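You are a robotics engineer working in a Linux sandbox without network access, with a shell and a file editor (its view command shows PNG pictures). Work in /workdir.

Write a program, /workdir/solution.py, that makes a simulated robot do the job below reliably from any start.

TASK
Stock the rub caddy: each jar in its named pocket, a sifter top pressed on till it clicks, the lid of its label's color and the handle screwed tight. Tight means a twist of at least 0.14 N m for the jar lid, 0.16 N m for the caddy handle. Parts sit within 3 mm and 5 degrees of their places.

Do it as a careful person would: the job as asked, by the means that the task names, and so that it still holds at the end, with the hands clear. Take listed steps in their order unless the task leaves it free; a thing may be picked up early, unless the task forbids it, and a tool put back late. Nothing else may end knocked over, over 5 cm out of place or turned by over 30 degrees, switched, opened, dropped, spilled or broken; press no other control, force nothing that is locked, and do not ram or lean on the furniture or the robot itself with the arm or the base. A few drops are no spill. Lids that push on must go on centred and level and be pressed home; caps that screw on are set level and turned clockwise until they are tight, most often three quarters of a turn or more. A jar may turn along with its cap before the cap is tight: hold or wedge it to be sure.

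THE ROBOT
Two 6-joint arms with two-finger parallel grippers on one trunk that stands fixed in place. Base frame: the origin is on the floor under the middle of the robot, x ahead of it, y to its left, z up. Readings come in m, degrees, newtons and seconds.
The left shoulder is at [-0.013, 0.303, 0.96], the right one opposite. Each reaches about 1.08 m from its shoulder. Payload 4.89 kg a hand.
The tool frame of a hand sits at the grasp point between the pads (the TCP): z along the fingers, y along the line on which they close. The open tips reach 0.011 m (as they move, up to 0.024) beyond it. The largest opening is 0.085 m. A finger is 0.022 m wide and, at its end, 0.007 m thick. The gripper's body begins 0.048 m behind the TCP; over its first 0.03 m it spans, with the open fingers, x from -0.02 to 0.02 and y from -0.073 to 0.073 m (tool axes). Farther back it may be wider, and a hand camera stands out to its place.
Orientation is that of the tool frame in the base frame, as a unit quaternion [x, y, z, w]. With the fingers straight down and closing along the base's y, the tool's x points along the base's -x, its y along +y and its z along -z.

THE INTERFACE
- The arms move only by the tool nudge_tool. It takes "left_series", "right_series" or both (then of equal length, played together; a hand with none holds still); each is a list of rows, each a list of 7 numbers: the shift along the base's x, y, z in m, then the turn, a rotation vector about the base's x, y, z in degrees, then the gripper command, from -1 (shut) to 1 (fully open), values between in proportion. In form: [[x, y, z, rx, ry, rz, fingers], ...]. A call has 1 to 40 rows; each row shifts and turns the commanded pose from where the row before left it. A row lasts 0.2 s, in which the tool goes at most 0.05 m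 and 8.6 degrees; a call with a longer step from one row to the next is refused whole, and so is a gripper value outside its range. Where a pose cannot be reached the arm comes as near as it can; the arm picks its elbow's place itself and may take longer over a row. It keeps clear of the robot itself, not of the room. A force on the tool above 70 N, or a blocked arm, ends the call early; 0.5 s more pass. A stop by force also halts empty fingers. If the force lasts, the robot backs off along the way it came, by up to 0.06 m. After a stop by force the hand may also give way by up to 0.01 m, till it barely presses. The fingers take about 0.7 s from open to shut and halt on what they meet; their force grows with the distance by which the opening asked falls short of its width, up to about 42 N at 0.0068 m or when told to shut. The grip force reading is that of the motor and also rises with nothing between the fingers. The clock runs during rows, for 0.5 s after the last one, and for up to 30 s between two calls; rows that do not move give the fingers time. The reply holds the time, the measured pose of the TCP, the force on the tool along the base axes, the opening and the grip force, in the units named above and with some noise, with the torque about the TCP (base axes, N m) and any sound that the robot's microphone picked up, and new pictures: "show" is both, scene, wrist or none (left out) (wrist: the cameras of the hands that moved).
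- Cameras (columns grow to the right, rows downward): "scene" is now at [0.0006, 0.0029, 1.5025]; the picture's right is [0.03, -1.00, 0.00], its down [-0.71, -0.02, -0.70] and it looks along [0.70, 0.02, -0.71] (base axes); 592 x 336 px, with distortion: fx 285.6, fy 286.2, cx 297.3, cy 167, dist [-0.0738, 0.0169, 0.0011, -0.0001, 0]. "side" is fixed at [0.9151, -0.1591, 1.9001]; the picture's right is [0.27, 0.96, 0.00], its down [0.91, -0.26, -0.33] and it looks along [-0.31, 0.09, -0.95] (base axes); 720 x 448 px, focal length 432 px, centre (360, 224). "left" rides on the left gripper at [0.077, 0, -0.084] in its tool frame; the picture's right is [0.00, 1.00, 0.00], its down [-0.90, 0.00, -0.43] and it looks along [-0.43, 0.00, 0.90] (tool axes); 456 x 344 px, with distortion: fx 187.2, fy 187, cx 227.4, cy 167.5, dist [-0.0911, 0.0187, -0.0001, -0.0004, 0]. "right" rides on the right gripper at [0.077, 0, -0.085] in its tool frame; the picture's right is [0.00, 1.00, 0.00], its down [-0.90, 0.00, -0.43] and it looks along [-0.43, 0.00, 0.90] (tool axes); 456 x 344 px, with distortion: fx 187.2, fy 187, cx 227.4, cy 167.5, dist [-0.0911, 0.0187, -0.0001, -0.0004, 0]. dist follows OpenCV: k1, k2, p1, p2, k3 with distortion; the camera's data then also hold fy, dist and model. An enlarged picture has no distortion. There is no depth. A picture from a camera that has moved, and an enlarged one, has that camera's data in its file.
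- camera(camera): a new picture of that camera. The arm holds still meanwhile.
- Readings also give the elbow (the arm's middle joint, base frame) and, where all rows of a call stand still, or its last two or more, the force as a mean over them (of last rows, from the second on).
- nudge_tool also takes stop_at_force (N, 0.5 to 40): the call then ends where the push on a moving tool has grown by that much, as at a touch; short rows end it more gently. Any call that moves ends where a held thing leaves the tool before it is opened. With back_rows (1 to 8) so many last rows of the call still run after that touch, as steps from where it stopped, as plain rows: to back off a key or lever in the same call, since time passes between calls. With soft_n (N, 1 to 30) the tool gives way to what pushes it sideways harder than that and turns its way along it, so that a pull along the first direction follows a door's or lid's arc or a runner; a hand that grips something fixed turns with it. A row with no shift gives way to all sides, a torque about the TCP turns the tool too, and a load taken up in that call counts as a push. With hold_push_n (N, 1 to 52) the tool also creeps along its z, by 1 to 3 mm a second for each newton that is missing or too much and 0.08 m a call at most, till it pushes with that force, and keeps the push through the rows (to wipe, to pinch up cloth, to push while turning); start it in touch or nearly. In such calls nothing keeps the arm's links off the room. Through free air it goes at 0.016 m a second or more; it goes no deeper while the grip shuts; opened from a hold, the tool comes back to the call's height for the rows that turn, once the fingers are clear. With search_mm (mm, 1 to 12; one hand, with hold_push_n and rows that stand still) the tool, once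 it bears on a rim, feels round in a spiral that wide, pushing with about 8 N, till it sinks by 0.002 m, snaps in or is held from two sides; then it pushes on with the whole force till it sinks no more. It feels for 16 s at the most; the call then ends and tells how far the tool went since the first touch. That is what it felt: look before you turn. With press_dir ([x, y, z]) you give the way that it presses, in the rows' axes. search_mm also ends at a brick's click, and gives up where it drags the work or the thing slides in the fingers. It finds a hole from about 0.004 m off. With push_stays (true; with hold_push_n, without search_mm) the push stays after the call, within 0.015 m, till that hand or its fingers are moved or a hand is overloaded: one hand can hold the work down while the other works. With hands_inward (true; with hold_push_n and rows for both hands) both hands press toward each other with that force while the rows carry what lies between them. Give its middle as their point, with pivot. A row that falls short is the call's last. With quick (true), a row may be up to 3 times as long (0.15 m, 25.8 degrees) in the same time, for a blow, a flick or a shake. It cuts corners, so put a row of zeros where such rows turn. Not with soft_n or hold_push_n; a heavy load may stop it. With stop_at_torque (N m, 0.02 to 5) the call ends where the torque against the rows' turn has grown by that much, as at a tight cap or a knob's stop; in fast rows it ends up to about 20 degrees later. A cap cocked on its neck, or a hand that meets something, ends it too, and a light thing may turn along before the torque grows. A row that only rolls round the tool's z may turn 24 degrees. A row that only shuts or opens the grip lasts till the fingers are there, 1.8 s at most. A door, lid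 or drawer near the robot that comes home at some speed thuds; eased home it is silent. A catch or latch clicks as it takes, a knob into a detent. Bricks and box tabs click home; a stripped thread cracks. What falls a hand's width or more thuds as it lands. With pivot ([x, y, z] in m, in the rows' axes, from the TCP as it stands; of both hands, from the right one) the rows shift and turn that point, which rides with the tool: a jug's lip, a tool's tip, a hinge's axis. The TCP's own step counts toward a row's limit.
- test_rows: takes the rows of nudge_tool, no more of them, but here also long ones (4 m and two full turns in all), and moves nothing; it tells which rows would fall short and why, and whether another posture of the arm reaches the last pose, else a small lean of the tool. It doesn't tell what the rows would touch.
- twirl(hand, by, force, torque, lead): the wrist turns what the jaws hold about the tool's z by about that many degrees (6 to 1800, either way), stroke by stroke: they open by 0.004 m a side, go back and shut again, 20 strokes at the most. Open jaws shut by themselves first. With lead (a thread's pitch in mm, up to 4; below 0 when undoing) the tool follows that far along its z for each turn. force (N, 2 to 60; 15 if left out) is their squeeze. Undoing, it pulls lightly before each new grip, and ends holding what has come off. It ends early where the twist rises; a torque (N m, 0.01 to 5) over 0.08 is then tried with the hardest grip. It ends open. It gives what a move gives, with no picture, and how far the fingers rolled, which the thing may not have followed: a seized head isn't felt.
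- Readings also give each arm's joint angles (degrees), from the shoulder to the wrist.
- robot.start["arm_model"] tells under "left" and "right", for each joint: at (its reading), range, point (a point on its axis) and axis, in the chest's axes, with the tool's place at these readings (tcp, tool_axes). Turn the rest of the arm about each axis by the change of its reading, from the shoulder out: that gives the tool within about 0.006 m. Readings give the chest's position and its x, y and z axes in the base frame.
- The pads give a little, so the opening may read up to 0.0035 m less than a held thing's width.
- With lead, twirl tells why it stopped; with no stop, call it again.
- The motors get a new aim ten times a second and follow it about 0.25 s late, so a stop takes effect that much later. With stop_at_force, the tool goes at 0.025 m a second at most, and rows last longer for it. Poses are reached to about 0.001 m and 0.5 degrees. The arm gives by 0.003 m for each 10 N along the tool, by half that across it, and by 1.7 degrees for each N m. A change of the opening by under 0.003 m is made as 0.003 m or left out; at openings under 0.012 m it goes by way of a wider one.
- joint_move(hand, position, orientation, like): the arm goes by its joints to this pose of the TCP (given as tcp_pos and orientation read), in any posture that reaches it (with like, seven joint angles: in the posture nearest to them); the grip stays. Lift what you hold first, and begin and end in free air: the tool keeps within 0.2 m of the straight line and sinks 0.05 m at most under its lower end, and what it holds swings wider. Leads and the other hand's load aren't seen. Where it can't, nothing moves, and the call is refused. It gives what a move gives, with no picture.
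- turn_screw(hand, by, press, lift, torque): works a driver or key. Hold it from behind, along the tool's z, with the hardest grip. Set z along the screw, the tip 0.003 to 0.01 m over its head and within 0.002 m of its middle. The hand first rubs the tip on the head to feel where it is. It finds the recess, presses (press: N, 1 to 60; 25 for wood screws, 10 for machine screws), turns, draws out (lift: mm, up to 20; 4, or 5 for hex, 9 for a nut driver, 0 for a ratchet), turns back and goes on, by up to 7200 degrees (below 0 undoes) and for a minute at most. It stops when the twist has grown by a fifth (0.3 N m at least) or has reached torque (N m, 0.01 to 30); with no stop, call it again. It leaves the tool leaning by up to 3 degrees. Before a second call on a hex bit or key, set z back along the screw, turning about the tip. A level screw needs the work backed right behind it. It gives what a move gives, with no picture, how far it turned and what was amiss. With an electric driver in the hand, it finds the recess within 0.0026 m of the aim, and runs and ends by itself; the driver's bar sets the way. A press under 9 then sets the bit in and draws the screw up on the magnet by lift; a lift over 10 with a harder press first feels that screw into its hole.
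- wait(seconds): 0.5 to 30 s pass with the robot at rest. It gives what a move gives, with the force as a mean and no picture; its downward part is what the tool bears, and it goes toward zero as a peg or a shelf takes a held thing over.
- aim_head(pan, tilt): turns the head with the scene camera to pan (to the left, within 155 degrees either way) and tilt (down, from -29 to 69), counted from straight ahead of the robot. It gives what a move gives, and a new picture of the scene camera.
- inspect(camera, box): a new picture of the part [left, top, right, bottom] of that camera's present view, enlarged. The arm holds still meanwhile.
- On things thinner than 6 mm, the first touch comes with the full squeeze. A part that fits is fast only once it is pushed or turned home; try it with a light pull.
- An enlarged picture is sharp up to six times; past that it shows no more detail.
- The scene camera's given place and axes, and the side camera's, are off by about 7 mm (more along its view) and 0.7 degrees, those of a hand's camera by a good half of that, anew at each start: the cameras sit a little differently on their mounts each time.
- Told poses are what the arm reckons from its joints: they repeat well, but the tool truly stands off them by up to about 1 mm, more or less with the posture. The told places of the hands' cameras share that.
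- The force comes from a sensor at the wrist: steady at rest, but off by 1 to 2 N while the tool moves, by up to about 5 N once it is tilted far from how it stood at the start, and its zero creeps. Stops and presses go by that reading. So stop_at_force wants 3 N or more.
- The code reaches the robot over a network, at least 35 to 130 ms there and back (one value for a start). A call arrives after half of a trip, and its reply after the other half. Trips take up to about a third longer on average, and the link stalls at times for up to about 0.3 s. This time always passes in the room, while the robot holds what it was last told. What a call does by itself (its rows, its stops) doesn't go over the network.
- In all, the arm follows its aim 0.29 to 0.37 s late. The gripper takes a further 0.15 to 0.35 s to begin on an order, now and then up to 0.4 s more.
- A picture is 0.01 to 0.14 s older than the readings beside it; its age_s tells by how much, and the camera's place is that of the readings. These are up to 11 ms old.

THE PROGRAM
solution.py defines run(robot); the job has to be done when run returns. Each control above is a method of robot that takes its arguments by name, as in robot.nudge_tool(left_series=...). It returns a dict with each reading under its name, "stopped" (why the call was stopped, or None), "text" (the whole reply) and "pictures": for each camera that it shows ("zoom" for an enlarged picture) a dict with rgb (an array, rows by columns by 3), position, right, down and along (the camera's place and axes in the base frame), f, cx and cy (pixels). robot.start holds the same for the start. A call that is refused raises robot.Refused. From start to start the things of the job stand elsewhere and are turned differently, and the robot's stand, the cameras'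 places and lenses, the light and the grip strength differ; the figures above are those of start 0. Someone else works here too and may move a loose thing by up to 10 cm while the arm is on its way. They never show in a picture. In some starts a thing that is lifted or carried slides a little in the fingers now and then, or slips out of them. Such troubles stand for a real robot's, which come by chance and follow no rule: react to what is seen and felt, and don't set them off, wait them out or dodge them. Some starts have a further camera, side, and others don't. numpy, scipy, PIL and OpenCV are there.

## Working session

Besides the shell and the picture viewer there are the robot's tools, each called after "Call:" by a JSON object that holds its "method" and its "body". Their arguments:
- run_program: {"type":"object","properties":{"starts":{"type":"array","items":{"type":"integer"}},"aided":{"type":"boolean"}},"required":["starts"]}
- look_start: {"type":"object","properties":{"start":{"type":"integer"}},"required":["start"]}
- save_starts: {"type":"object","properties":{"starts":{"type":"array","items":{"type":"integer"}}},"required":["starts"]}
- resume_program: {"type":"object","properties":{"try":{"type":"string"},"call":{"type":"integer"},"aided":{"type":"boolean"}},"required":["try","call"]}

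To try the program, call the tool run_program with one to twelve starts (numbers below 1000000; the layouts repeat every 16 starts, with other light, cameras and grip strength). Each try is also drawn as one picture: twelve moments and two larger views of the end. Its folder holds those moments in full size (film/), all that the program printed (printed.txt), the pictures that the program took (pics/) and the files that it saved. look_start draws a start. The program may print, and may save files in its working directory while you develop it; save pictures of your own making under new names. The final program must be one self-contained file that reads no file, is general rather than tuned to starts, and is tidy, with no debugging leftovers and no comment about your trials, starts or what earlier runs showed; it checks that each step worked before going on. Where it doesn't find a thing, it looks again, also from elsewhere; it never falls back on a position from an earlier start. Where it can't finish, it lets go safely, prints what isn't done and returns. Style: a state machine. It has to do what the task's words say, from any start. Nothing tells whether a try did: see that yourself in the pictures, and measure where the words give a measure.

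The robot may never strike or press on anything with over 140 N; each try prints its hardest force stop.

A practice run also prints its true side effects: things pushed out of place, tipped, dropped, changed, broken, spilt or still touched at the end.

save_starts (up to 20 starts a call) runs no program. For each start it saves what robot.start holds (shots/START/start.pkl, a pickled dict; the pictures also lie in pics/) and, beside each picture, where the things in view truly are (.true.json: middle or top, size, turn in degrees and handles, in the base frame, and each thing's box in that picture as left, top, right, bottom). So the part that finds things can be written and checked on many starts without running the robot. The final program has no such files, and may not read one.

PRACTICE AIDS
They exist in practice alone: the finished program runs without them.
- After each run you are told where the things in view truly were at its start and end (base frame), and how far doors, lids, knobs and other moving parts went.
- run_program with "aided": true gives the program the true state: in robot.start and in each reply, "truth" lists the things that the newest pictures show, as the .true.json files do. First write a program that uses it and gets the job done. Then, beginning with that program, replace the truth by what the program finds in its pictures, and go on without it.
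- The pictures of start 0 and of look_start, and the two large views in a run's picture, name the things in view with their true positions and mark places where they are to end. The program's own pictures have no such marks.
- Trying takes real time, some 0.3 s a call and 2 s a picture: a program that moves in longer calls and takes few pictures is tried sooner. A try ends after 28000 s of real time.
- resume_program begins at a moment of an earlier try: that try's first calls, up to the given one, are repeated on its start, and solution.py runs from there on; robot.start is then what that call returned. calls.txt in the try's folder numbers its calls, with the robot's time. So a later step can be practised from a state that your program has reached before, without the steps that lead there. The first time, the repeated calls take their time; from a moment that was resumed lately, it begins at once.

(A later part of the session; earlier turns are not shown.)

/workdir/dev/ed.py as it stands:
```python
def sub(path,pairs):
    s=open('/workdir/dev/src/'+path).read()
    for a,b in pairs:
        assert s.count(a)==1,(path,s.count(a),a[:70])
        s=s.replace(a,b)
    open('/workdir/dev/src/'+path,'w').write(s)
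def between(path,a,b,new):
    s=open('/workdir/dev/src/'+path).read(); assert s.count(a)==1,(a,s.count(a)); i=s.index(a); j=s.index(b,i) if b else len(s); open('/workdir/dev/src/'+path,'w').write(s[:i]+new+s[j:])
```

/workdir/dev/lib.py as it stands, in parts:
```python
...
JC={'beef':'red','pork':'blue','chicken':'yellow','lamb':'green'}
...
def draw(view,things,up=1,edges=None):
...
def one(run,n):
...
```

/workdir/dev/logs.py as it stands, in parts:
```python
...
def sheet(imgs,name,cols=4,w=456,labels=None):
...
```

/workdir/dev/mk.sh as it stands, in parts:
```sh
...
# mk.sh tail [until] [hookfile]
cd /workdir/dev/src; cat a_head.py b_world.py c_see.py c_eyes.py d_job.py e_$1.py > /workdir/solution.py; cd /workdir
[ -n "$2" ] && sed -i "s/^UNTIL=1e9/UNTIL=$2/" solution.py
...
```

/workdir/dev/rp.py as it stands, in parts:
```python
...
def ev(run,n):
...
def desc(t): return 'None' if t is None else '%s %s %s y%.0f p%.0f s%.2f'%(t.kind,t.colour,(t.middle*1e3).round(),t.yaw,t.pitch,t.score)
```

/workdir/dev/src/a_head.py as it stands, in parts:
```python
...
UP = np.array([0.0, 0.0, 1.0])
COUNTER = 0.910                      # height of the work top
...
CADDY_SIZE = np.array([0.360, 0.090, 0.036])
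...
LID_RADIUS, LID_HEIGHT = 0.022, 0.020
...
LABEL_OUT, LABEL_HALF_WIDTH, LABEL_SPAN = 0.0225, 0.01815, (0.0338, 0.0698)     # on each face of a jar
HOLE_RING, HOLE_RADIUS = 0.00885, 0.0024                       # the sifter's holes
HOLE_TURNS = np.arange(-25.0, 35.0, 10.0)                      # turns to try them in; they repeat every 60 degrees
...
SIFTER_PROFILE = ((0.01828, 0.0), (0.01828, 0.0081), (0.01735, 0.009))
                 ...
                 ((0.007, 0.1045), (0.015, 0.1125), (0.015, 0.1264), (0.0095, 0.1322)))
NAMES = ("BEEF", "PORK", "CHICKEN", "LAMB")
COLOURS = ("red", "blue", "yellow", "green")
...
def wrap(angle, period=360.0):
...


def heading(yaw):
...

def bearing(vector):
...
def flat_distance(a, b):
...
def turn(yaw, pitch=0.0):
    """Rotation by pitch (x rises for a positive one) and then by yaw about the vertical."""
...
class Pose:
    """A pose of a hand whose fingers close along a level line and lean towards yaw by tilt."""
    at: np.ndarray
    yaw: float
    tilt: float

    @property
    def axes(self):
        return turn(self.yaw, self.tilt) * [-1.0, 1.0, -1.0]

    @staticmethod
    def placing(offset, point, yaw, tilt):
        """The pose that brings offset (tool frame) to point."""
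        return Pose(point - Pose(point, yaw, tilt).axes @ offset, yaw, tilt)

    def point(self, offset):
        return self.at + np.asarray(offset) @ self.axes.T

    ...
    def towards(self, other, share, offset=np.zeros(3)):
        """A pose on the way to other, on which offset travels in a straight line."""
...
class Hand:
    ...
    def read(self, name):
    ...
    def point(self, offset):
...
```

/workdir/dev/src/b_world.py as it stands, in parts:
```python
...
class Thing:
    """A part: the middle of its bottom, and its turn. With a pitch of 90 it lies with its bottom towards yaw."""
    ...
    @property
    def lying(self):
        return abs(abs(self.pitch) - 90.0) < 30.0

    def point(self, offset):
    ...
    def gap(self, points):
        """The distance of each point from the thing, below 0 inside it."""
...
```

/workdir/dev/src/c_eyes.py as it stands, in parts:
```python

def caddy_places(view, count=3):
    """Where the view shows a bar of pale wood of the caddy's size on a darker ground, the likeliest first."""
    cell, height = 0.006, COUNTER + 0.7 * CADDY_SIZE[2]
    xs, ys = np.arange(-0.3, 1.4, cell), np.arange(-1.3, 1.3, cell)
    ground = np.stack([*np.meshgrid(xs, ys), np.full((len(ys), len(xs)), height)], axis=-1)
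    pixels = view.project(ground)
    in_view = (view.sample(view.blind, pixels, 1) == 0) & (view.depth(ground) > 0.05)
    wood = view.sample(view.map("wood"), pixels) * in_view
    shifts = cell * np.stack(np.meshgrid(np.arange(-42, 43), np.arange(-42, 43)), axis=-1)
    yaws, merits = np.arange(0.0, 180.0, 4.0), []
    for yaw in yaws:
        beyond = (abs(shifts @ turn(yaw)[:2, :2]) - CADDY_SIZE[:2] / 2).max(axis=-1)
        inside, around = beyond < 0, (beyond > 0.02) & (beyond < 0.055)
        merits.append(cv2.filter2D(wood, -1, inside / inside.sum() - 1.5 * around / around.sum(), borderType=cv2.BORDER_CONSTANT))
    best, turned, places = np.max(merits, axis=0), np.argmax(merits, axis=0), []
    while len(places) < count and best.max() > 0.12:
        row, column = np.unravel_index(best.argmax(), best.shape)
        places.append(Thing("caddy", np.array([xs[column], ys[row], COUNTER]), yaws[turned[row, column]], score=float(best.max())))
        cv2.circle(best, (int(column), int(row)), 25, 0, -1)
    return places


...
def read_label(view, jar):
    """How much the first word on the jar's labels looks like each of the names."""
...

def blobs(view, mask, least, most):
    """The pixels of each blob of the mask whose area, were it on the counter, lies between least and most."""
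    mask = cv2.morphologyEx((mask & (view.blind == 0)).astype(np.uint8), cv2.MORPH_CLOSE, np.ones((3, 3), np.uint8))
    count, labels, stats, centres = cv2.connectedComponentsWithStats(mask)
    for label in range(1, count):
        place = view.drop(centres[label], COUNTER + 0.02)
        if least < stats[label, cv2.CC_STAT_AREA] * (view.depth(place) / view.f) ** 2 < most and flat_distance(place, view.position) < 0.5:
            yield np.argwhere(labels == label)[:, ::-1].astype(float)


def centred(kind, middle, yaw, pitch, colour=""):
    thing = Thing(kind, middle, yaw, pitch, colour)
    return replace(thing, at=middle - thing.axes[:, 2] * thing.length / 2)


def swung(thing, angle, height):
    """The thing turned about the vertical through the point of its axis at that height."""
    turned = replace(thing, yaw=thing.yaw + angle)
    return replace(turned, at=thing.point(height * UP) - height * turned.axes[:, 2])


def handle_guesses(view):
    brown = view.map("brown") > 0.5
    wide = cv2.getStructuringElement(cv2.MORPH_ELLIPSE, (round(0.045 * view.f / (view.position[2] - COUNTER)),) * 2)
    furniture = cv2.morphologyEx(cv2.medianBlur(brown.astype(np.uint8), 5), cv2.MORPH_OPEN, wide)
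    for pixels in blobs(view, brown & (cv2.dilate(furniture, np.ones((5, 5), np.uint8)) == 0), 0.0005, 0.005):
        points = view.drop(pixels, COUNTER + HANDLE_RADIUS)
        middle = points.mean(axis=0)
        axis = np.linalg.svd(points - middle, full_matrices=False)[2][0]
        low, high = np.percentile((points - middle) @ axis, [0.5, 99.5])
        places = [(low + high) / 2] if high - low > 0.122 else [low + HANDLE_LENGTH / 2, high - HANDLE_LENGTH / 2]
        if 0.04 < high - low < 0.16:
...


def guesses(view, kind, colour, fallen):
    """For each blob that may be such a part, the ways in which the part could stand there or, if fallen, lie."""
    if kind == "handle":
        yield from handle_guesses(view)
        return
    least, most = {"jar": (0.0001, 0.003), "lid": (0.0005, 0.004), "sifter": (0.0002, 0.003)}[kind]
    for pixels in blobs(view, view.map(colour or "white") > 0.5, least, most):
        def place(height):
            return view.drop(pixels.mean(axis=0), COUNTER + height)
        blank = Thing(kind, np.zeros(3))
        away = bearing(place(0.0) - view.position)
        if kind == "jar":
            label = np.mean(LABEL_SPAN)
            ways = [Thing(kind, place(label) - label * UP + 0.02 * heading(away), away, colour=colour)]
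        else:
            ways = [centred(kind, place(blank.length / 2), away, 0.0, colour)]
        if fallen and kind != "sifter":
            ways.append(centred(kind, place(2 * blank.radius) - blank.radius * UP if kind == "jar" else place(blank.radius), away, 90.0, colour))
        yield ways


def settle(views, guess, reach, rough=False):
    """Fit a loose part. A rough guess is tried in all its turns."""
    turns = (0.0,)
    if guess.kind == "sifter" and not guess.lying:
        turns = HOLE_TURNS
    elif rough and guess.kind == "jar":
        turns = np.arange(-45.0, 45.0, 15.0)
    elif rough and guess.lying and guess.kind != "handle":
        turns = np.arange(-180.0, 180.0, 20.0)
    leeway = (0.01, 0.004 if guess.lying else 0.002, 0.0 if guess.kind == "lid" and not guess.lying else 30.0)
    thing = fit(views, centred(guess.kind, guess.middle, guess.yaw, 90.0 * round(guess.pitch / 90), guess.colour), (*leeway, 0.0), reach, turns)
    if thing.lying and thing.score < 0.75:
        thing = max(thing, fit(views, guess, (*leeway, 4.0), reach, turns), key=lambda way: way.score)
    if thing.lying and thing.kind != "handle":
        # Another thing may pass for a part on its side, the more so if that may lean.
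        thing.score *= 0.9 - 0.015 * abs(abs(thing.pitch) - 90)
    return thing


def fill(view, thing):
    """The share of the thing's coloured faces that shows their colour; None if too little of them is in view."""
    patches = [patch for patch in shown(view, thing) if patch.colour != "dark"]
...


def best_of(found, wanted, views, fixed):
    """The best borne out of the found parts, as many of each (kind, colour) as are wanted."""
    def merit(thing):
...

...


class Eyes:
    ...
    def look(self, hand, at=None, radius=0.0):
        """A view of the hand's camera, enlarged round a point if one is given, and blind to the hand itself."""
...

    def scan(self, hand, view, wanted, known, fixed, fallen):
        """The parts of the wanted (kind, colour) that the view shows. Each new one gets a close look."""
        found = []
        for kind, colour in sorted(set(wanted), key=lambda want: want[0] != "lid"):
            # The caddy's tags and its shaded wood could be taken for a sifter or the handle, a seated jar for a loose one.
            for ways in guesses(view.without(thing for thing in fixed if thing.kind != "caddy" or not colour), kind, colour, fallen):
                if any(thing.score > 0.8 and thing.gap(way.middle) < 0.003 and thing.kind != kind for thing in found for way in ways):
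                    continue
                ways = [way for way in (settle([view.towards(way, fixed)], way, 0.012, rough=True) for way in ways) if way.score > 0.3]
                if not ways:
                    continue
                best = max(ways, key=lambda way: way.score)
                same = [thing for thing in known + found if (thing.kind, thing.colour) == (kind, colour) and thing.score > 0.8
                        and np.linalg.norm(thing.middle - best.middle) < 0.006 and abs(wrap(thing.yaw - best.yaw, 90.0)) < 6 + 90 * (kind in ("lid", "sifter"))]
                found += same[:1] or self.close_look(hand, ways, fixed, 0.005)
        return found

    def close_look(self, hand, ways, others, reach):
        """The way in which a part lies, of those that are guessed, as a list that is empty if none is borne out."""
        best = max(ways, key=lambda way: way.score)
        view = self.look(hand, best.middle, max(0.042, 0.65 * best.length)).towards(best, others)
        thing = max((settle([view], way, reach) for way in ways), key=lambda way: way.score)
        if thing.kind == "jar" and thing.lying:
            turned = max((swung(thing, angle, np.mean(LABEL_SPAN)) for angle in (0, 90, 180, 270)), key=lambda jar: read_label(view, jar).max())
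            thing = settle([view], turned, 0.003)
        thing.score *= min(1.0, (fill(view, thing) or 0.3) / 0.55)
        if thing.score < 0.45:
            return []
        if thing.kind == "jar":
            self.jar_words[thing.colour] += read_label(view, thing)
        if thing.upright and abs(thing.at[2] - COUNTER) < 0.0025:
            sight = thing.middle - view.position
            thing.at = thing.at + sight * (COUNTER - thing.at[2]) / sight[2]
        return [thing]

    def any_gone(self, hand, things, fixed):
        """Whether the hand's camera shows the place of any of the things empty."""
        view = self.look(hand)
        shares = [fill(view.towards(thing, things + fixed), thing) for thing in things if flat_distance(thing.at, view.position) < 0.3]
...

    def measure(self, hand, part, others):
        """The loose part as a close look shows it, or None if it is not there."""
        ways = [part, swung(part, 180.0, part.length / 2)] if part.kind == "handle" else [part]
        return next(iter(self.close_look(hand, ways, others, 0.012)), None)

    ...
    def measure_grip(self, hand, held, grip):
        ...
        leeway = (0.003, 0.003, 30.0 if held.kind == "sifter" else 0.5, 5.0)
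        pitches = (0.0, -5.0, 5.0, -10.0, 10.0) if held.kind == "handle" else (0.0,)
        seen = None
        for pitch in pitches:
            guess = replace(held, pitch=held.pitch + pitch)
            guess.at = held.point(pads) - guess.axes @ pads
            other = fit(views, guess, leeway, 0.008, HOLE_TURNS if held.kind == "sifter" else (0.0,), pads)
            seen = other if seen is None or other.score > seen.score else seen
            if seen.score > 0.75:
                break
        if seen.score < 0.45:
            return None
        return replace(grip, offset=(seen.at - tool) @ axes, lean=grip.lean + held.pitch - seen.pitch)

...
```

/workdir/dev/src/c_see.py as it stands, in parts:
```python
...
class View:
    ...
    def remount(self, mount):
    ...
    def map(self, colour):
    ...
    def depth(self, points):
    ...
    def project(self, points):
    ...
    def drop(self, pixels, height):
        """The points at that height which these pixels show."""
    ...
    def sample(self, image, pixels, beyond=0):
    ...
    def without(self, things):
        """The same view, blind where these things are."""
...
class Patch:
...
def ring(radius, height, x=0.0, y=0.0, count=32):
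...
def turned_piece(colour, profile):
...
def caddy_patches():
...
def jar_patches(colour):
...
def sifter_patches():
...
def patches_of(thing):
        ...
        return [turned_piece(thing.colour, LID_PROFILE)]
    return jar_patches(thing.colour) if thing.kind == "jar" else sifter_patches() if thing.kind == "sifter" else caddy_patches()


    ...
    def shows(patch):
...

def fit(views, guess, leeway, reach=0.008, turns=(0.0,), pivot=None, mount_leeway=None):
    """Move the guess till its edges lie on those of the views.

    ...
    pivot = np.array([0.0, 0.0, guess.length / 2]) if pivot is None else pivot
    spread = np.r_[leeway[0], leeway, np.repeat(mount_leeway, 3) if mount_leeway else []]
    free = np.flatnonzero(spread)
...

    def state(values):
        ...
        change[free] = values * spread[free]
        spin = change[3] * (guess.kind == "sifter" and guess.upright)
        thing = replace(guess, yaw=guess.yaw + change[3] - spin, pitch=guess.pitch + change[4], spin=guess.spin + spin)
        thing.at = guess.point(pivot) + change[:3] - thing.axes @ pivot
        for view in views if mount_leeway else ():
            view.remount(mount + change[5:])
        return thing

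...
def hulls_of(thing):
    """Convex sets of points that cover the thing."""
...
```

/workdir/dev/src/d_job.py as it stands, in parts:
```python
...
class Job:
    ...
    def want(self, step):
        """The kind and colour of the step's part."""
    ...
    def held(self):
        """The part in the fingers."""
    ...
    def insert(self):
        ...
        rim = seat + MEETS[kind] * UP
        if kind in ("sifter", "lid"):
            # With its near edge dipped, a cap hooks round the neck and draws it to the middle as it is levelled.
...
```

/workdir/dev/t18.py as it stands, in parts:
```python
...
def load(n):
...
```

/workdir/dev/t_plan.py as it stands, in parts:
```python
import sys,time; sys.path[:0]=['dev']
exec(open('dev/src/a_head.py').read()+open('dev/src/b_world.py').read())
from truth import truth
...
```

View /workdir/view/a.png

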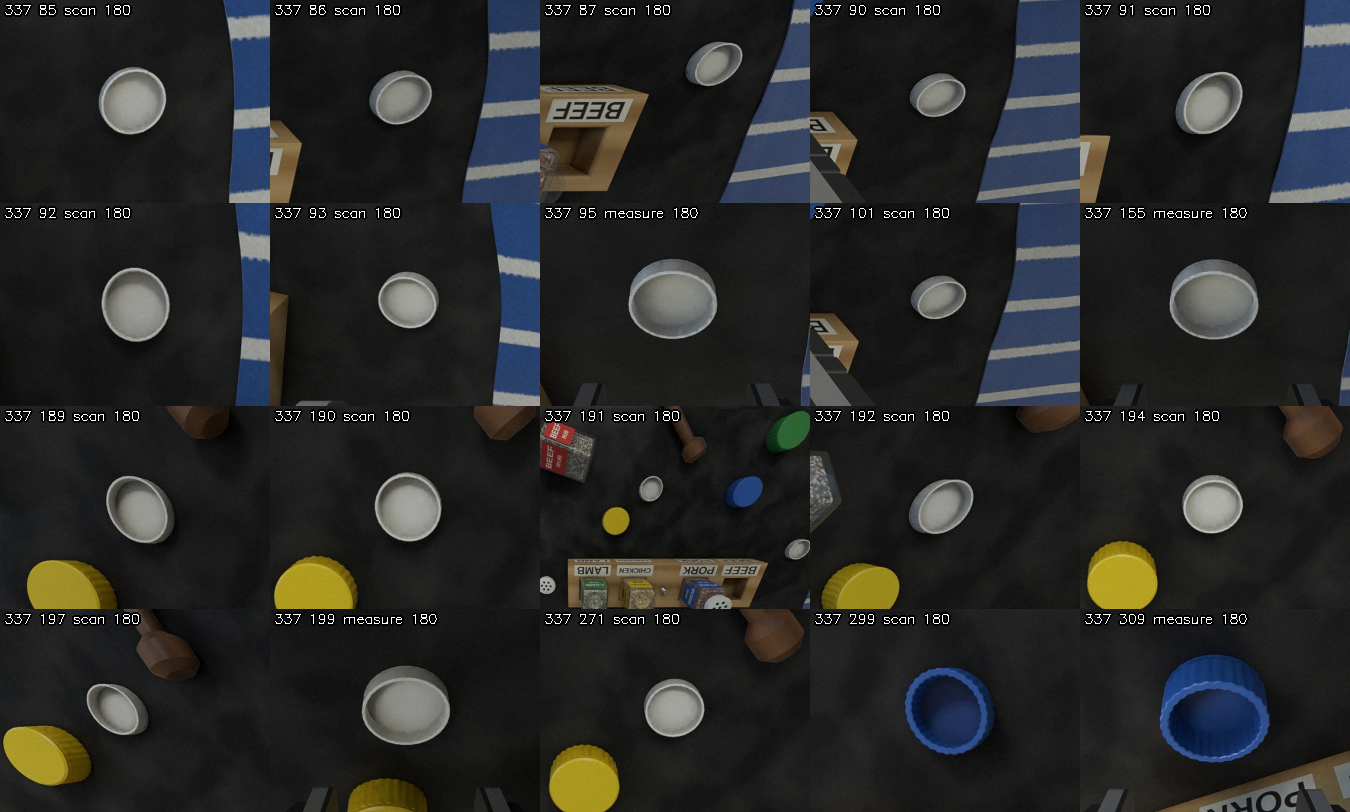

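```bash
cd /workdir/dev; cp -r src src_v1; python - <<'E'
from ed import *
sub('a_head.py',[('''    @property
    def lying(self):
        return abs(abs(self.pitch) - 90.0) < 30.0
''','''    @property
    def lying(self):
        return 30.0 <= abs(self.pitch) <= 150.0
''')] if '''def lying''' in open('src/a_head.py').read() else [])
sub('b_world.py',[('''        return abs(abs(self.pitch) - 90.0) < 30.0
''','''        return 30.0 <= abs(self.pitch) <= 150.0
''')]) if 'def lying' in open('src/b_world.py').read() else None
sub('c_see.py',[
('''    return jar_patches(thing.colour) if thing.kind == "jar" else sifter_patches() if thing.kind == "sifter" else caddy_patches()
''','''    if thing.kind == "sifter":
        return sifter_patches() if thing.upright else [turned_piece("white", SIFTER_PROFILE)]
    return jar_patches(thing.colour) if thing.kind == "jar" else caddy_patches()
'''),
('''def fit(views, guess, leeway, reach=0.008, turns=(0.0,), pivot=None, mount_leeway=None):''',
 '''def fit(views, guess, leeway, reach=0.008, turns=(0.0,), pivot=None, spin_leeway=0.0, mount_leeway=None):'''),
('''    spread = np.r_[leeway[0], leeway, np.repeat(mount_leeway, 3) if mount_leeway else []]''',
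 '''    spread = np.r_[leeway[0], leeway, spin_leeway, np.repeat(mount_leeway, 3) if mount_leeway else []]'''),
('''        spin = change[3] * (guess.kind == "sifter" and guess.upright)
        thing = replace(guess, yaw=guess.yaw + change[3] - spin, pitch=guess.pitch + change[4], spin=guess.spin + spin)
''','''        if guess.kind == "sifter" and guess.upright:
            change[[3, 5]] = change[[5, 3]]         # its turn shows only in its holes
        thing = replace(guess, yaw=guess.yaw + change[3], pitch=guess.pitch + change[4], spin=guess.spin + change[5])
'''),
('view.remount(mount + change[5:])','view.remount(mount + change[6:])'),
])
between('c_eyes.py','def blobs(','def centred(','''def blobs(view, mask, least, most):
    """The pixels of each blob of the mask whose area, were it on the counter, lies between least and most."""
    mask = cv2.morphologyEx((mask & (view.blind == 0)).astype(np.uint8), cv2.MORPH_CLOSE, np.ones((3, 3), np.uint8))
    count, labels, stats, centres = cv2.connectedComponentsWithStats(mask)
    for label in range(1, count):
        place = view.drop(centres[label], COUNTER + 0.02)
        if least < stats[label, cv2.CC_STAT_AREA] * (view.depth(place) / view.f) ** 2 < most and flat_distance(place, view.position) < 0.5:
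            yield np.argwhere(labels == label)[:, ::-1].astype(float)


''')
between('c_eyes.py','def swung(','def handle_guesses','''def turned_over(thing):
    """The thing in the same place, with its ends swapped."""
    return replace(thing, at=thing.point(thing.length * UP), yaw=thing.yaw + 180.0, pitch=wrap(180.0 - thing.pitch))


''')
between('c_eyes.py','def guesses(','def fill(','''def guesses(view, kind, colour, fallen):
    """For each blob that may be such a part, the ways in which the part could stand there or, if fallen, lie."""
    if kind == "handle":
        yield from handle_guesses(view)
        return
    blank = Thing(kind, np.zeros(3))
    for pixels in blobs(view, view.map(colour or "white") > 0.5, *BLOB_AREAS[kind]):
        def place(height):
            return view.drop(pixels.mean(axis=0), COUNTER + height)
        away = bearing(place(0.0) - view.position)
        if kind == "jar":
            yield [Thing(kind, place(LABEL_MIDDLE) - LABEL_MIDDLE * UP + 0.02 * heading(away), away, colour=colour)]
        else:
            on_edge = [centred(kind, place(blank.radius), away, 90.0, colour)] if fallen else []
            yield [centred(kind, place(blank.length / 2), away, 0.0, colour)] + on_edge


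def settle(view, guess, reach, rough=False):
    """Fit a loose part that rests on the counter. A rough guess is tried in all its turns."""
    turns = (0.0,)
    if guess.kind == "sifter" and guess.upright:
        turns = HOLE_TURNS
    elif rough and guess.kind == "jar":
        turns = np.arange(-45.0, 45.0, 15.0)
    elif rough and guess.lying and guess.kind != "handle":
        turns = np.arange(-90.0, 90.0, 15.0)
    leeway = (0.01, 0.004 if guess.lying else 0.002, 0.0 if guess.kind == "lid" and not guess.lying else 30.0)
    level = centred(guess.kind, guess.middle, guess.yaw, 90.0 * round(guess.pitch / 90), guess.colour)
    thing = fit([view], level, (*leeway, 0.0), reach, turns)
    if thing.lying and thing.score < 0.75:
        thing = max(thing, fit([view], guess, (*leeway, 4.0), reach, turns), key=lambda way: way.score)
    if thing.lying and thing.kind != "handle":
        # Another thing may pass for a part on its side, the more so if that may lean.
        thing.score *= 0.9 - 0.015 * abs(abs(thing.pitch) - 90)
    return thing


def right_way_round(view, thing):
    """The thing; a cap is turned over if the view shows its hollow where its top should be, or the other way round."""
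    sight = view.position - thing.middle
    facing = thing.axes[:, 2] @ sight / np.linalg.norm(sight)
    if thing.kind not in CAPS or abs(facing) < 0.35:
        return thing

    def brightness(radius):
        return view.sample(view.rgb, view.project(thing.point(ring(radius, thing.length * (facing > 0))))).mean(axis=-1) + 0.01

    if thing.kind == "lid":
        shows_top = np.median(brightness(LID_RADIUS - 0.006) / brightness(LID_RADIUS - 0.002)) > 0.87
    else:
        shows_top = abs(np.fft.fft(np.log(brightness(HOLE_RING)))[6]) > 2.5          # six holes stand in this ring
    return thing if shows_top == (facing > 0) else settle(view, turned_over(thing), 0.003)


def label_poses(view, pixels, colour):
    """The ways in which a jar would lie if this blob were one of its labels, four for each slant of the label."""
    hull = cv2.convexHull(pixels.astype(np.float32))
    outlines = (cv2.approxPolyDP(hull, share * cv2.arcLength(hull, True), True) for share in (0.015, 0.03, 0.05, 0.08))
    corners = next((outline for outline in outlines if len(outline) == 4), None)
    if corners is None:
        return
    square = LABEL_HALF_WIDTH * np.array([(-1, -1, 0), (1, -1, 0), (1, 1, 0), (-1, 1, 0)], float)
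    lens = np.array([[view.f, 0, view.centre[0]], [0, view.f, view.centre[1]], [0, 0, 1]])
    for swing, shift in zip(*cv2.solvePnPGeneric(square, corners.astype(float), lens, None, flags=cv2.SOLVEPNP_IPPE)[1:3]):
        if np.isfinite(swing).all() and np.isfinite(shift).all():
            middle, axes = view.position + view.axes @ shift.ravel(), view.axes @ cv2.Rodrigues(swing)[0]
            out = axes[:, 2] * np.sign(axes[:, 2] @ (view.position - middle))
            ups = [(up, bearing(-up), math.degrees(math.acos(np.clip(up[2], -1, 1)))) for up in (*axes.T[:2], *-axes.T[:2])]
            yield [Thing("jar", middle - LABEL_OUT * out - LABEL_MIDDLE * up, yaw, pitch, colour, spin=bearing(out @ turn(yaw, pitch)))
                   for up, yaw, pitch in ups]


def fallen_jars(view, colour):
    """Jars in any pose that the labels of this colour bear out. The print tells which end is the top."""
    for pixels in sorted(blobs(view, view.map(colour) > 0.5, *BLOB_AREAS["jar"]), key=len)[-2:]:
        for ways in label_poses(view, pixels, colour):
            guess = max(ways, key=lambda way: read_label(view, way).max())
            jar = fit([view], guess, (0.008, 0.008, 8.0, 8.0), 0.003, pivot=LABEL_MIDDLE * UP, spin_leeway=8.0)
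            lowest = min(hull[:, 2].min() for hull in hulls_of(jar)) - COUNTER
            if -0.012 < lowest < CADDY_SIZE[2] + 0.01:
                yield replace(jar, score=jar.score * (0.9 if read_label(view, jar).max() > 0.3 else 0.6))


''')
between('c_eyes.py','    def scan(','    def any_gone(','''    def scan(self, hand, view, wanted, known, fixed, fallen):
        """The parts of the wanted (kind, colour) that the view shows. Each new one gets a close look."""
        found = []
        for kind, colour in sorted(set(wanted), key=lambda want: want[0] != "lid"):
            # The caddy's tags and its shaded wood could be taken for a sifter or the handle, a seated jar for a loose one.
            for ways in guesses(view.without(thing for thing in fixed if thing.kind != "caddy" or not colour), kind, colour, fallen):
                if any(thing.score > 0.8 and thing.gap(way.middle) < 0.003 and thing.kind != kind for thing in found for way in ways):
                    continue
                fits = [settle(view.towards(way, fixed), way, 0.012, rough=True) for way in ways]
                ways = [way for way in fits if way.score > 0.3] or (ways if fallen and kind == "jar" else [])
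                if ways:
                    best = max(ways, key=lambda way: way.score)
                    same = [thing for thing in known + found if thing.score > 0.8 and alike(thing, best)]
                    found += same[:1] or self.close_look(hand, ways, fixed, 0.005, fallen)
        return found

    def close_look(self, hand, ways, others, reach, fallen):
        """The way in which a part lies, of those that are guessed, as a list that is empty if none is borne out."""
        best = max(ways, key=lambda way: way.score)
        view = self.look(hand, best.middle, max(0.042, 0.65 * best.length)).towards(best, others)
        if best.kind != "jar":
            ways = [right_way_round(view, settle(view, way, reach)) for way in ways]
        else:
            ways = [settle(view, way, reach) for way in ways if way.pitch == 0.0]
            if fallen and not any(way.score > 0.85 and read_label(view, way).max() > 0.3 for way in ways):
                ways = [replace(way, score=0.85 * way.score) for way in ways] + list(fallen_jars(view, best.colour))
        thing = max(ways, key=lambda way: way.score, default=replace(best, score=0.0))
        thing.score *= min(1.0, (fill(view, thing) or 0.3) / 0.55)
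        if thing.score < 0.45:
            return []
        if thing.kind == "jar" and not fallen:
            self.jar_words[thing.colour] += read_label(view, thing)
        if thing.upright and abs(thing.at[2] - COUNTER) < 0.0025:
            sight = thing.middle - view.position
            thing.at = thing.at + sight * (COUNTER - thing.at[2]) / sight[2]
        return [thing]

''')
sub('c_eyes.py',[('''    def measure(self, hand, part, others):''','''    def measure(self, hand, part, others, fallen):'''),
('''        ways = [part, swung(part, 180.0, part.length / 2)] if part.kind == "handle" else [part]
        return next(iter(self.close_look(hand, ways, others, 0.012)), None)''',
'''        ways = [part, turned_over(part)] if part.kind == "handle" and part.lying else [part]
        return next(iter(self.close_look(hand, ways, others, 0.012, fallen or part.pitch != 0.0)), None)'''),
('''def best_of(''','''def alike(thing, other):
    """Whether these are two sightings of one part."""
    return ((thing.kind, thing.colour) == (other.kind, other.colour) and np.linalg.norm(thing.middle - other.middle) < 0.006
            and (thing.kind in CAPS or abs(wrap(thing.yaw - other.yaw, 90.0)) < 6 and thing.lying == other.lying))


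def best_of('''),
('''        pitches = (0.0, -5.0, 5.0, -10.0, 10.0) if held.kind == "handle" else (0.0,)
        seen = None
        for pitch in pitches:
            guess = replace(held, pitch=held.pitch + pitch)
            guess.at = held.point(pads) - guess.axes @ pads
            other = fit(views, guess, leeway, 0.008, HOLE_TURNS if held.kind == "sifter" else (0.0,), pads)
            seen = other if seen is None or other.score > seen.score else seen
            if seen.score > 0.75:
                break
        if seen.score < 0.45:
            return None
''','''        turns = HOLE_TURNS if held.kind == "sifter" and held.upright else (0.0,)
        seen = replace(held, score=0.0)
        for sag, pitch in SLIDES[:1] if held.kind in CAPS else SLIDES:
            guess = replace(held, pitch=held.pitch + pitch)
            guess.at = held.point(pads) - guess.axes @ pads - sag * UP
            seen = max(seen, fit(views, guess, leeway, 0.008, turns, pads), key=lambda thing: thing.score)
            if seen.score > (0.85 if held.kind == "jar" else 0.75):
                break
        if seen.score < (0.6 if held.kind == "jar" else 0.45):
            return None
'''),
('''

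def caddy_places(''','''

BLOB_AREAS = {"jar": (0.0001, 0.003), "lid": (0.0005, 0.004), "sifter": (0.0002, 0.003)}       # least and most, in square metres
SLIDES = list(itertools.product((0.0, 0.008, 0.016, 0.024), (0.0, -5.0, 5.0, -10.0, 10.0)))     # how far a held part may have sunk and swung


def caddy_places('''),
])
sub('a_head.py',[('HOLE_RING, HOLE_RADIUS','LABEL_MIDDLE = sum(LABEL_SPAN) / 2\nHOLE_RING, HOLE_RADIUS'),('NAMES = (','CAPS = ("sifter", "lid")\nNAMES = (')])
E
grep -n '("sifter", "lid")\|("lid", "sifter")' src/*.py; sed -i 's/kind in ("sifter", "lid")/kind in CAPS/' src/c_see.py src/c_eyes.py src/d_job.py; grep -n "def lying" -A1 src/*.py
cat > t20.py <<'E'
from rp import *
import pickle,collections
F=pickle.load(open('fallen.pkl','rb')); ims=[];lab=[]
for run,n,i,name,t,key in F:
    d=ev(run,n); v=d['views'][i]; c=np.array(t['centre']); t0=time.time()
    if 'rub' in t['name']:
        col=JC[t['name'].split()[0]]
        js=list(fallen_jars(v,col)); j=max(js,key=lambda j:j.score,default=None)
        if j is None: print(key[:3],n,'none'); 
        else: print(key[:3],n,name[0],'n%d s%.2f'%(len(js),j.score),'err',((j.middle-c)*1e3).round(),'yaw %.0f (%.0f) pitch %.0f spin %.0f read %.2f'%(j.yaw,t['yaw'],j.pitch,wrap(j.spin,90),read_label(v,j).max()),'%.1fs'%(time.time()-t0))
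        if j is None or j.score>.45 and np.linalg.norm(j.middle-c)>.008: ims.append(draw(v,[j] if j else [])); lab.append('%s %d'%(run[-3:],n))
    else:
        kind='lid' if 'lid' in t['name'] else 'sifter'
        g=centred(kind,c+[.002,.001,0],0.,0.,'blue' if kind=='lid' else '')
        r=right_way_round(v,settle(v,g,.005)); print(key[:3],n,desc(r))
sheet(ims[:20],'a',5,270,lab[:20])
E
python t20.py
```

```text
src/a_head.py:43:CAPS = ("sifter", "lid")
src/c_eyes.py:407:        if seat.kind in ("sifter", "lid") and seen.score < 0.9:
src/c_see.py:171:        grazing = thing.kind in ("sifter", "lid") and thing.upright and sight[2] < 0.4 * np.linalg.norm(sight)
src/d_job.py:367:        if kind in ("sifter", "lid"):
src/b_world.py:52:    def lying(self):
src/b_world.py-53-        return 30.0 <= abs(self.pitch) <= 150.0
('336', 'pork rub jar', 90) 13 s n1 s0.82 err [ 0.  3. -3.] yaw -122 (149) pitch 90 spin 0 read 0.62 0.3s
('336', 'pork rub jar', 90) 14 s n2 s0.42 err [27. 48. 66.] yaw 133 (149) pitch 44 spin -2 read 0.00 0.4s
('336', 'pork rub jar', 90) 15 s n1 s0.89 err [-0.  1. -1.] yaw -121 (149) pitch 89 spin 0 read 0.85 0.4s
('336', 'beef rub jar', 90) 23 s n3 s0.90 err [-0. -0. -1.] yaw -155 (115) pitch 90 spin 45 read 1.17 0.4s
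('336', 'beef rub jar', 90) 24 s n3 s0.90 err [-0. -1. -1.] yaw -155 (115) pitch 91 spin 44 read 0.80 0.2s
('336', 'beef rub jar', 90) 25 s n2 s0.89 err [-4. -3.  2.] yaw -165 (115) pitch 99 spin 39 read 0.84 0.2s
('336', 'lamb rub jar', 90) 28 s n2 s0.77 err [ 1.  1. -1.] yaw 170 (-115) pitch 90 spin 0 read 0.48 0.4s
('336', 'lamb rub jar', 90) 30 s n2 s0.87 err [ 4.  1. -4.] yaw 170 (-115) pitch 89 spin 1 read 0.60 0.3s
('336', 'pork rub jar', 90) 36 s n3 s0.89 err [-0. -0. -0.] yaw -121 (149) pitch 90 spin 0 read 1.18 0.4s
('336', 'pork rub jar', 90) 37 s n2 s0.89 err [-1.  0.  1.] yaw -121 (149) pitch 89 spin 1 read 0.88 0.3s
('336', 'lamb rub jar', 90) 37 s n2 s0.82 err [-7.  1.  9.] yaw 170 (-115) pitch 92 spin 0 read 0.62 0.2s
('336', 'pork rub jar', 90) 40 m n2 s0.89 err [ 0. -2.  1.] yaw -121 (149) pitch 92 spin -1 read 0.93 0.2s
('336', 'beef rub jar', 90) 83 s n2 s0.86 err [ 1. -0. -2.] yaw -155 (115) pitch 90 spin -45 read 0.75 0.4s
('336', 'beef rub jar', 90) 84 s n3 s0.90 err [-0. -0. -0.] yaw -155 (115) pitch 90 spin -45 read 1.16 0.5s
('336', 'beef rub jar', 90) 94 s n2 s0.89 err [ 0.  0. -1.] yaw -155 (115) pitch 90 spin -45 read 1.00 0.6s
('336', 'beef rub jar', 90) 96 m n3 s0.89 err [ 0.  1. -0.] yaw -155 (115) pitch 90 spin -45 read 1.16 0.5s
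('336', 'beef rub jar', 90) 114 m n4 s0.85 err [ 1.  0. -1.] yaw -155 (115) pitch 90 spin 45 read 1.13 0.6s
('337', 'beef rub jar', 90) 31 s n2 s0.89 err [-0. -1. -1.] yaw 118 (-152) pitch 90 spin -45 read 1.05 0.5s
('337', 'beef rub jar', 90) 32 s n2 s0.89 err [-1.  0. -0.] yaw 118 (-152) pitch 90 spin -45 read 1.16 0.4s
('337', 'beef rub jar', 90) 33 s n2 s0.89 err [-0.  1. -1.] yaw 118 (-152) pitch 90 spin -45 read 1.07 0.4s
('337', 'beef rub jar', 90) 35 s n3 s0.81 err [-0. -1. -1.] yaw 118 (-152) pitch 90 spin 45 read 1.08 0.4s
('337', 'beef rub jar', 90) 59 s n3 s0.84 err [-0. -1. -1.] yaw 118 (-152) pitch 90 spin 45 read 1.09 0.4s
('337', 'beef rub jar', 90) 73 m n3 s0.89 err [2. 0. 0.] yaw 118 (-152) pitch 90 spin -45 read 1.03 0.5s
('337', 'sifter top', 180) 85 sifter  [358. 723. 914.] y181 p-180 s1.00
('337', 'sifter top', 180) 86 sifter  [359. 722. 915.] y182 p-180 s0.99
('337', 'sifter top', 180) 87 sifter  [360. 723. 915.] y179 p-180 s0.81
('337', 'sifter top', 180) 90 sifter  [360. 722. 916.] y180 p-180 s0.91
('337', 'sifter top', 180) 91 sifter  [358. 723. 915.] y182 p-180 s0.90
('337', 'sifter top', 180) 92 sifter  [358. 722. 914.] y182 p-180 s1.00
('337', 'sifter top', 180) 93 sifter  [358. 722. 915.] y183 p-180 s0.97
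('337', 'sifter top', 180) 95 sifter  [358. 722. 914.] y182 p-180 s0.89
('337', 'sifter top', 180) 101 sifter  [360. 722. 916.] y181 p-180 s0.94
('337', 'sifter top', 180) 155 sifter  [358. 722. 914.] y182 p-180 s0.88
('337', 'sifter top', 180) 189 sifter  [497. 442. 914.] y203 p-180 s0.66
('337', 'sifter top', 180) 190 sifter  [498. 442. 914.] y181 p-180 s1.00
('337', 'sifter top', 180) 191 sifter  [496. 444. 912.] y191 p-180 s0.88
('337', 'sifter top', 180) 192 sifter  [499. 443. 915.] y181 p-180 s0.89
('337', 'sifter top', 180) 194 sifter  [498. 442. 914.] y182 p-180 s0.99
('337', 'sifter top', 180) 197 sifter  [496. 441. 914.] y182 p-180 s0.71
('337', 'sifter top', 180) 199 sifter  [497. 443. 914.] y180 p-180 s0.79
('337', 'sifter top', 180) 271 sifter  [498. 443. 914.] y181 p-180 s1.00
('337', 'jar lid', 180) 299 lid blue [461. 558. 918.] y180 p-180 s0.97
('337', 'jar lid', 180) 309 lid blue [462. 558. 919.] y180 p-180 s0.99
('337', 'jar lid', 180) 339 lid blue [447. 532. 919.] y180 p-180 s0.97
('337', 'jar lid', 180) 341 lid blue [448. 533. 919.] y180 p-180 s0.99
('339', 'pork rub jar', 90) 20 s n2 s0.37 err [-66. -57.  73.] yaw 104 (-70) pitch 48 spin 20 read 0.00 0.4s
('339', 'pork rub jar', 90) 22 none
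('339', 'chicken rub jar', 90) 25 s n2 s0.89 err [ 0. -2. -4.] yaw 171 (170) pitch 90 spin 0 read 0.66 0.6s
('339', 'chicken rub jar', 90) 26 s n1 s0.89 err [ 0. -3. -5.] yaw 171 (170) pitch 90 spin 0 read 0.87 0.4s
('339', 'pork rub jar', 90) 39 none
('339', 'sifter top', 180) 68 sifter  [ 867. -236.  913.] y180 p-180 s1.00
('339', 'sifter top', 180) 69 sifter  [ 866. -235.  913.] y176 p-180 s0.80
('339', 'sifter top', 180) 70 sifter  [ 866. -236.  916.] y180 p-180 s0.81
('339', 'pork rub jar', 90) 71 s n1 s0.83 err [ 2. -1. -3.] yaw -160 (-70) pitch 89 spin 1 read 0.74 0.5s
('339', 'pork rub jar', 90) 72 s n1 s0.90 err [ 1. -1. -2.] yaw -160 (-70) pitch 89 spin 1 read 0.83 0.4s
('339', 'chicken rub jar', 90) 74 s n2 s0.89 err [ 1. -3. -5.] yaw 171 (170) pitch 90 spin 0 read 0.55 0.6s
('339', 'sifter top', 180) 74 sifter  [ 866. -236.  914.] y180 p-180 s1.00
('339', 'chicken rub jar', 90) 75 s n2 s0.89 err [ 1. -2. -5.] yaw 171 (170) pitch 89 spin 1 read 0.76 0.6s
('339', 'sifter top', 180) 75 sifter  [ 867. -236.  914.] y180 p-180 s1.00
('339', 'chicken rub jar', 90) 76 s n1 s0.90 err [-0. -1. -2.] yaw 170 (170) pitch 90 spin 0 read 0.76 0.3s
('339', 'sifter top', 180) 76 sifter  [ 867. -236.  915.] y181 p-180 s1.00
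('339', 'sifter top', 180) 78 sifter  [ 868. -236.  913.] y181 p-180 s0.97
('341', 'pork rub jar', 90) 10 s n4 s0.38 err [43. 44. 41.] yaw 146 (116) pitch 47 spin -24 read 0.00 0.5s
('341', 'pork rub jar', 90) 11 s n1 s0.90 err [ 3.  3. -3.] yaw -155 (116) pitch 89 spin -45 read 0.74 0.5s
('341', 'pork rub jar', 90) 15 s n1 s0.90 err [-0.  4. -2.] yaw -154 (116) pitch 89 spin -45 read 0.69 0.5s
('341', 'pork rub jar', 90) 16 s n1 s0.39 err [-12.   4.  64.] yaw 145 (116) pitch 41 spin -20 read 0.00 0.4s
('341', 'pork rub jar', 90) 17 s n2 s0.90 err [ 0.  1. -1.] yaw -154 (116) pitch 90 spin -45 read 1.29 0.3s
('341', 'pork rub jar', 90) 18 none
('341', 'lamb rub jar', 53) 21 s n4 s0.89 err [-1. -1.  0.] yaw 161 (-110) pitch 53 spin -0 read 0.92 0.6s
('341', 'pork rub jar', 90) 22 s n1 s0.30 err [-78. -11.  50.] yaw 116 (116) pitch 131 spin -44 read 0.00 0.3s
('341', 'lamb rub jar', 53) 22 s n2 s0.89 err [-6. 10. -5.] yaw 165 (-110) pitch 78 spin 19 read 0.82 0.2s
('341', 'lamb rub jar', 53) 23 s n3 s0.79 err [ 0. -2. -3.] yaw 160 (-110) pitch 54 spin 1 read 0.99 0.4s
('341', 'lamb rub jar', 53) 24 s n3 s0.80 err [ 0. -3. -2.] yaw 160 (-110) pitch 53 spin 0 read 1.04 0.4s
('341', 'lamb rub jar', 53) 25 s n3 s0.83 err [-0. -1. -1.] yaw 160 (-110) pitch 53 spin 1 read 1.11 0.4s
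('341', 'lamb rub jar', 53) 26 s n2 s0.90 err [-0. -1. -1.] yaw 161 (-110) pitch 54 spin -0 read 0.77 0.2s
('341', 'lamb rub jar', 53) 27 s n3 s0.77 err [ 0.  1. -1.] yaw 161 (-110) pitch 54 spin 0 read 1.01 0.4s
('341', 'lamb rub jar', 53) 28 s n4 s0.89 err [-2. -0. -1.] yaw 161 (-110) pitch 54 spin -0 read 0.89 0.5s
('341', 'lamb rub jar', 53) 29 s n3 s0.88 err [-2.  1.  0.] yaw 161 (-110) pitch 53 spin 0 read 1.05 0.4s
('341', 'chicken rub jar', 90) 32 s n1 s0.90 err [-0. -2. -2.] yaw 80 (-10) pitch 89 spin 1 read 0.86 0.2s
('341', 'chicken rub jar', 90) 33 s n1 s0.90 err [ 1. -2. -2.] yaw 80 (-10) pitch 90 spin 0 read 0.73 0.3s
('341', 'chicken rub jar', 90) 37 s n1 s0.90 err [ 1. -3. -3.] yaw 80 (-10) pitch 90 spin 0 read 0.73 0.3s
('341', 'chicken rub jar', 90) 38 s n2 s0.89 err [ 1. -1. -2.] yaw 80 (-10) pitch 90 spin -0 read 0.80 0.6s
('341', 'chicken rub jar', 90) 40 s n1 s0.90 err [-1. -0. -1.] yaw 80 (-10) pitch 90 spin 0 read 0.89 0.3s
('341', 'beef rub jar', 88) 43 s n3 s0.90 err [ 1.  0. -1.] yaw -132 (48) pitch 87 spin 0 read 1.16 0.5s
('341', 'beef rub jar', 88) 44 s n3 s0.90 err [1. 2. 1.] yaw -132 (48) pitch 87 spin 0 read 1.13 0.5s
('341', 'beef rub jar', 88) 45 none
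('341', 'beef rub jar', 88) 48 s n3 s0.90 err [1. 2. 0.] yaw -132 (48) pitch 87 spin 0 read 1.16 0.6s
('341', 'beef rub jar', 88) 50 s n2 s0.88 err [ 1.  0. -2.] yaw -132 (48) pitch 87 spin 0 read 1.01 0.4s
('341', 'beef rub jar', 88) 51 s n2 s0.85 err [-1.  1.  0.] yaw -132 (48) pitch 87 spin 0 read 0.79 0.5s
('341', 'lamb rub jar', 53) 71 m n2 s0.89 err [ 1. -1. -1.] yaw 161 (-110) pitch 54 spin -1 read 0.71 0.2s
('341', 'pork rub jar', 90) 151 none
('341', 'beef rub jar', 88) 159 s n3 s0.90 err [-1.  1.  0.] yaw -132 (48) pitch 88 spin 0 read 1.15 0.5s
('341', 'pork rub jar', 180) 159 s n2 s0.90 err [ 3.  0. -3.] yaw 163 (-91) pitch 180 spin -17 read 0.59 0.2s
('341', 'chicken rub jar', 90) 159 s n1 s0.90 err [-1. -1. -2.] yaw 79 (-10) pitch 90 spin -0 read 0.74 0.4s
('341', 'lamb rub jar', 53) 159 s n3 s0.89 err [-0. -1. -1.] yaw 160 (-110) pitch 55 spin -1 read 0.75 0.3s
('341', 'pork rub jar', 180) 160 s n3 s0.86 err [-1.  2. -2.] yaw -82 (-91) pitch 180 spin 8 read 0.77 0.6s
('341', 'pork rub jar', 180) 162 s n2 s0.90 err [-2.  1. -1.] yaw -74 (-91) pitch 180 spin 16 read 0.66 0.4s
('341', 'pork rub jar', 180) 163 s n2 s0.49 err [ 20.  11. -22.] yaw -157 (-91) pitch 184 spin 23 read 0.00 0.5s
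('341', 'pork rub jar', 180) 164 s n1 s0.90 err [ 1.  1. -2.] yaw 126 (-91) pitch 180 spin 36 read 0.46 0.2s
('341', 'pork rub jar', 180) 166 s n2 s0.84 err [ 2. -3. -3.] yaw 29 (-91) pitch 180 spin 30 read 0.88 0.5s
```

```bash
cd /workdir/dev; python - <<'E'
from ed import *
between('c_eyes.py','def fallen_jars(','def fill(','''def fallen_jars(view, colour):
    """Jars in any pose that the labels of this colour in a close view bear out. The print tells which end is the top."""
    middle = np.array(view.blind.shape[::-1]) / 2
    labels = blobs(view, view.map(colour) > 0.5, *BLOB_AREAS["jar"])
    for pixels in sorted(labels, key=lambda pixels: np.linalg.norm(pixels.mean(axis=0) - middle))[:3]:
        for ways in label_poses(view, pixels, colour):
            guess = max(ways, key=lambda way: read_label(view, way).max())
            jar = fit([view], guess, (0.008, 0.008, 8.0, 8.0), 0.003, pivot=LABEL_MIDDLE * UP, spin_leeway=8.0)
            jar.score *= min(0.9, 0.6 + 0.3 * read_label(view, jar).max())
            if -0.012 < height_of(jar) < CADDY_SIZE[2] + 0.01:
                yield grounded(view, jar, 0.008)


def height_of(thing):
    """How high the thing's lowest point is over the counter."""
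    return min(hull[:, 2].min() for hull in hulls_of(thing)) - COUNTER


def grounded(view, thing, within):
    """The thing, moved along the line of sight till it rests on the counter, if it all but does."""
    sight, height = thing.middle - view.position, height_of(thing)
    return replace(thing, at=thing.at - sight * height / sight[2]) if abs(height) < within else thing


''')
sub('c_eyes.py',[('''        if thing.upright and abs(thing.at[2] - COUNTER) < 0.0025:
            sight = thing.middle - view.position
            thing.at = thing.at + sight * (COUNTER - thing.at[2]) / sight[2]
        return [thing]
''','''        return [thing if thing.kind == "handle" else grounded(view, thing, 0.0025)]
''')])
E
python t20.py | grep "rub" | awk '/none/ || /read 0.00/'
cat > t21.py <<'E'
from rp import *
import collections
res=collections.defaultdict(list); ims=[];lab=[]
for run in sorted(glob.glob('/workdir/runs/02[2456]_*')):
    run=os.path.basename(run)
    for f in sorted(glob.glob(f'/workdir/runs/{run}/e*.pkl')):
        r=pickle.load(open(f,'rb'))
        if r['name'] not in('measure','scan'): continue
        d=ev(run,int(f[-7:-4])); R=d['result'] if isinstance(d['result'],list) else [d['result']]
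        for t in R:
            if t is None or t.kind not in CAPS or not t.upright or t.score<.7: continue
            for v in d['views']:
                if v.rgb.shape[1]<600 and np.linalg.norm(v.project(t.middle)-[228,172])<40:
                    t2=settle(v,t,.005); sight=v.position-t2.middle; fa=sight[2]/np.linalg.norm(sight)
                    b=lambda radius: v.sample(v.rgb,v.project(t2.point(ring(radius,t2.length)))).mean(axis=-1)+.01
                    x=np.median(b(.016)/b(.020)) if t.kind=='lid' else abs(np.fft.fft(np.log(b(HOLE_RING)))[6])
                    res[t.kind].append((x,fa,run,d['n'],t.colour))
                    if x<(.93 if t.kind=='lid' else 4) and len(ims)<15: ims.append(draw(v,[t2])); lab.append('%s %d %.2f'%(run[-3:],d['n'],x))
for k,a in res.items(): a.sort(); print(k,len(a),[(round(x[0],2),round(x[1],2),x[4]) for x in a[:8]],np.percentile([x[0] for x in a],[5,50,95]))
for run,n,i,name,t,key in pickle.load(open('fallen.pkl','rb')):
    if 'rub' in t['name']: continue
    v=ev(run,n)['views'][i]; kind='lid' if 'lid' in t['name'] else 'sifter'
    t2=settle(v,centred(kind,np.array(t['centre'])+[.002,.001,0],0.,0.,'blue' if kind=='lid' else ''),.005)
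    b=lambda radius: v.sample(v.rgb,v.project(t2.point(ring(radius,t2.length)))).mean(axis=-1)+.01
    print(kind[0],'%.2f'%(np.median(b(.016)/b(.020)) if kind=='lid' else abs(np.fft.fft(np.log(b(HOLE_RING)))[6])),end='; ')
if ims: sheet(ims,'b',5,270,lab)
E
python t21.py
```

```text
('339', 'pork rub jar', 90) 20 s n2 s0.37 err [-66. -57.  73.] yaw 104 (-70) pitch 48 spin 20 read 0.00 0.5s
('341', 'beef rub jar', 88) 45 none
('341', 'pork rub jar', 180) 163 s n2 s0.49 err [ 20.  11. -22.] yaw -157 (-91) pitch 184 spin 23 read 0.00 0.4s
lid 159 [(np.float32(0.99), np.float64(0.86), 'green'), (np.float32(0.99), np.float64(0.81), 'green'), (np.float32(0.99), np.float64(1.0), 'yellow'), (np.float32(0.99), np.float64(0.99), 'blue'), (np.float32(0.99), np.float64(0.82), 'yellow'), (np.float32(1.0), np.float64(0.76), 'green'), (np.float32(1.0), np.float64(0.85), 'green'), (np.float32(1.0), np.float64(0.86), 'green')] [1.   1.   1.01]
sifter 146 [(np.float32(11.54), np.float64(0.73), ''), (np.float32(11.99), np.float64(0.89), ''), (np.float32(12.02), np.float64(0.71), ''), (np.float32(12.08), np.float64(0.89), ''), (np.float32(12.52), np.float64(0.96), ''), (np.float32(12.64), np.float64(0.78), ''), (np.float32(12.64), np.float64(0.99), ''), (np.float32(12.81), np.float64(0.95), '')] [12.85 15.18 16.49]
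s 0.07; s 0.08; s 0.14; s 0.12; s 0.06; s 0.10; s 0.07; s 0.08; s 0.11; s 0.07; s 0.51; s 0.03; s 0.10; s 0.23; s 0.06; s 0.07; s 0.06; s 0.01; l 0.42; l 0.57; l 0.43; l 0.58; s 0.04; s 0.08; s 0.27; s 0.04; s 0.03; s 0.02; s 0.17; 
```

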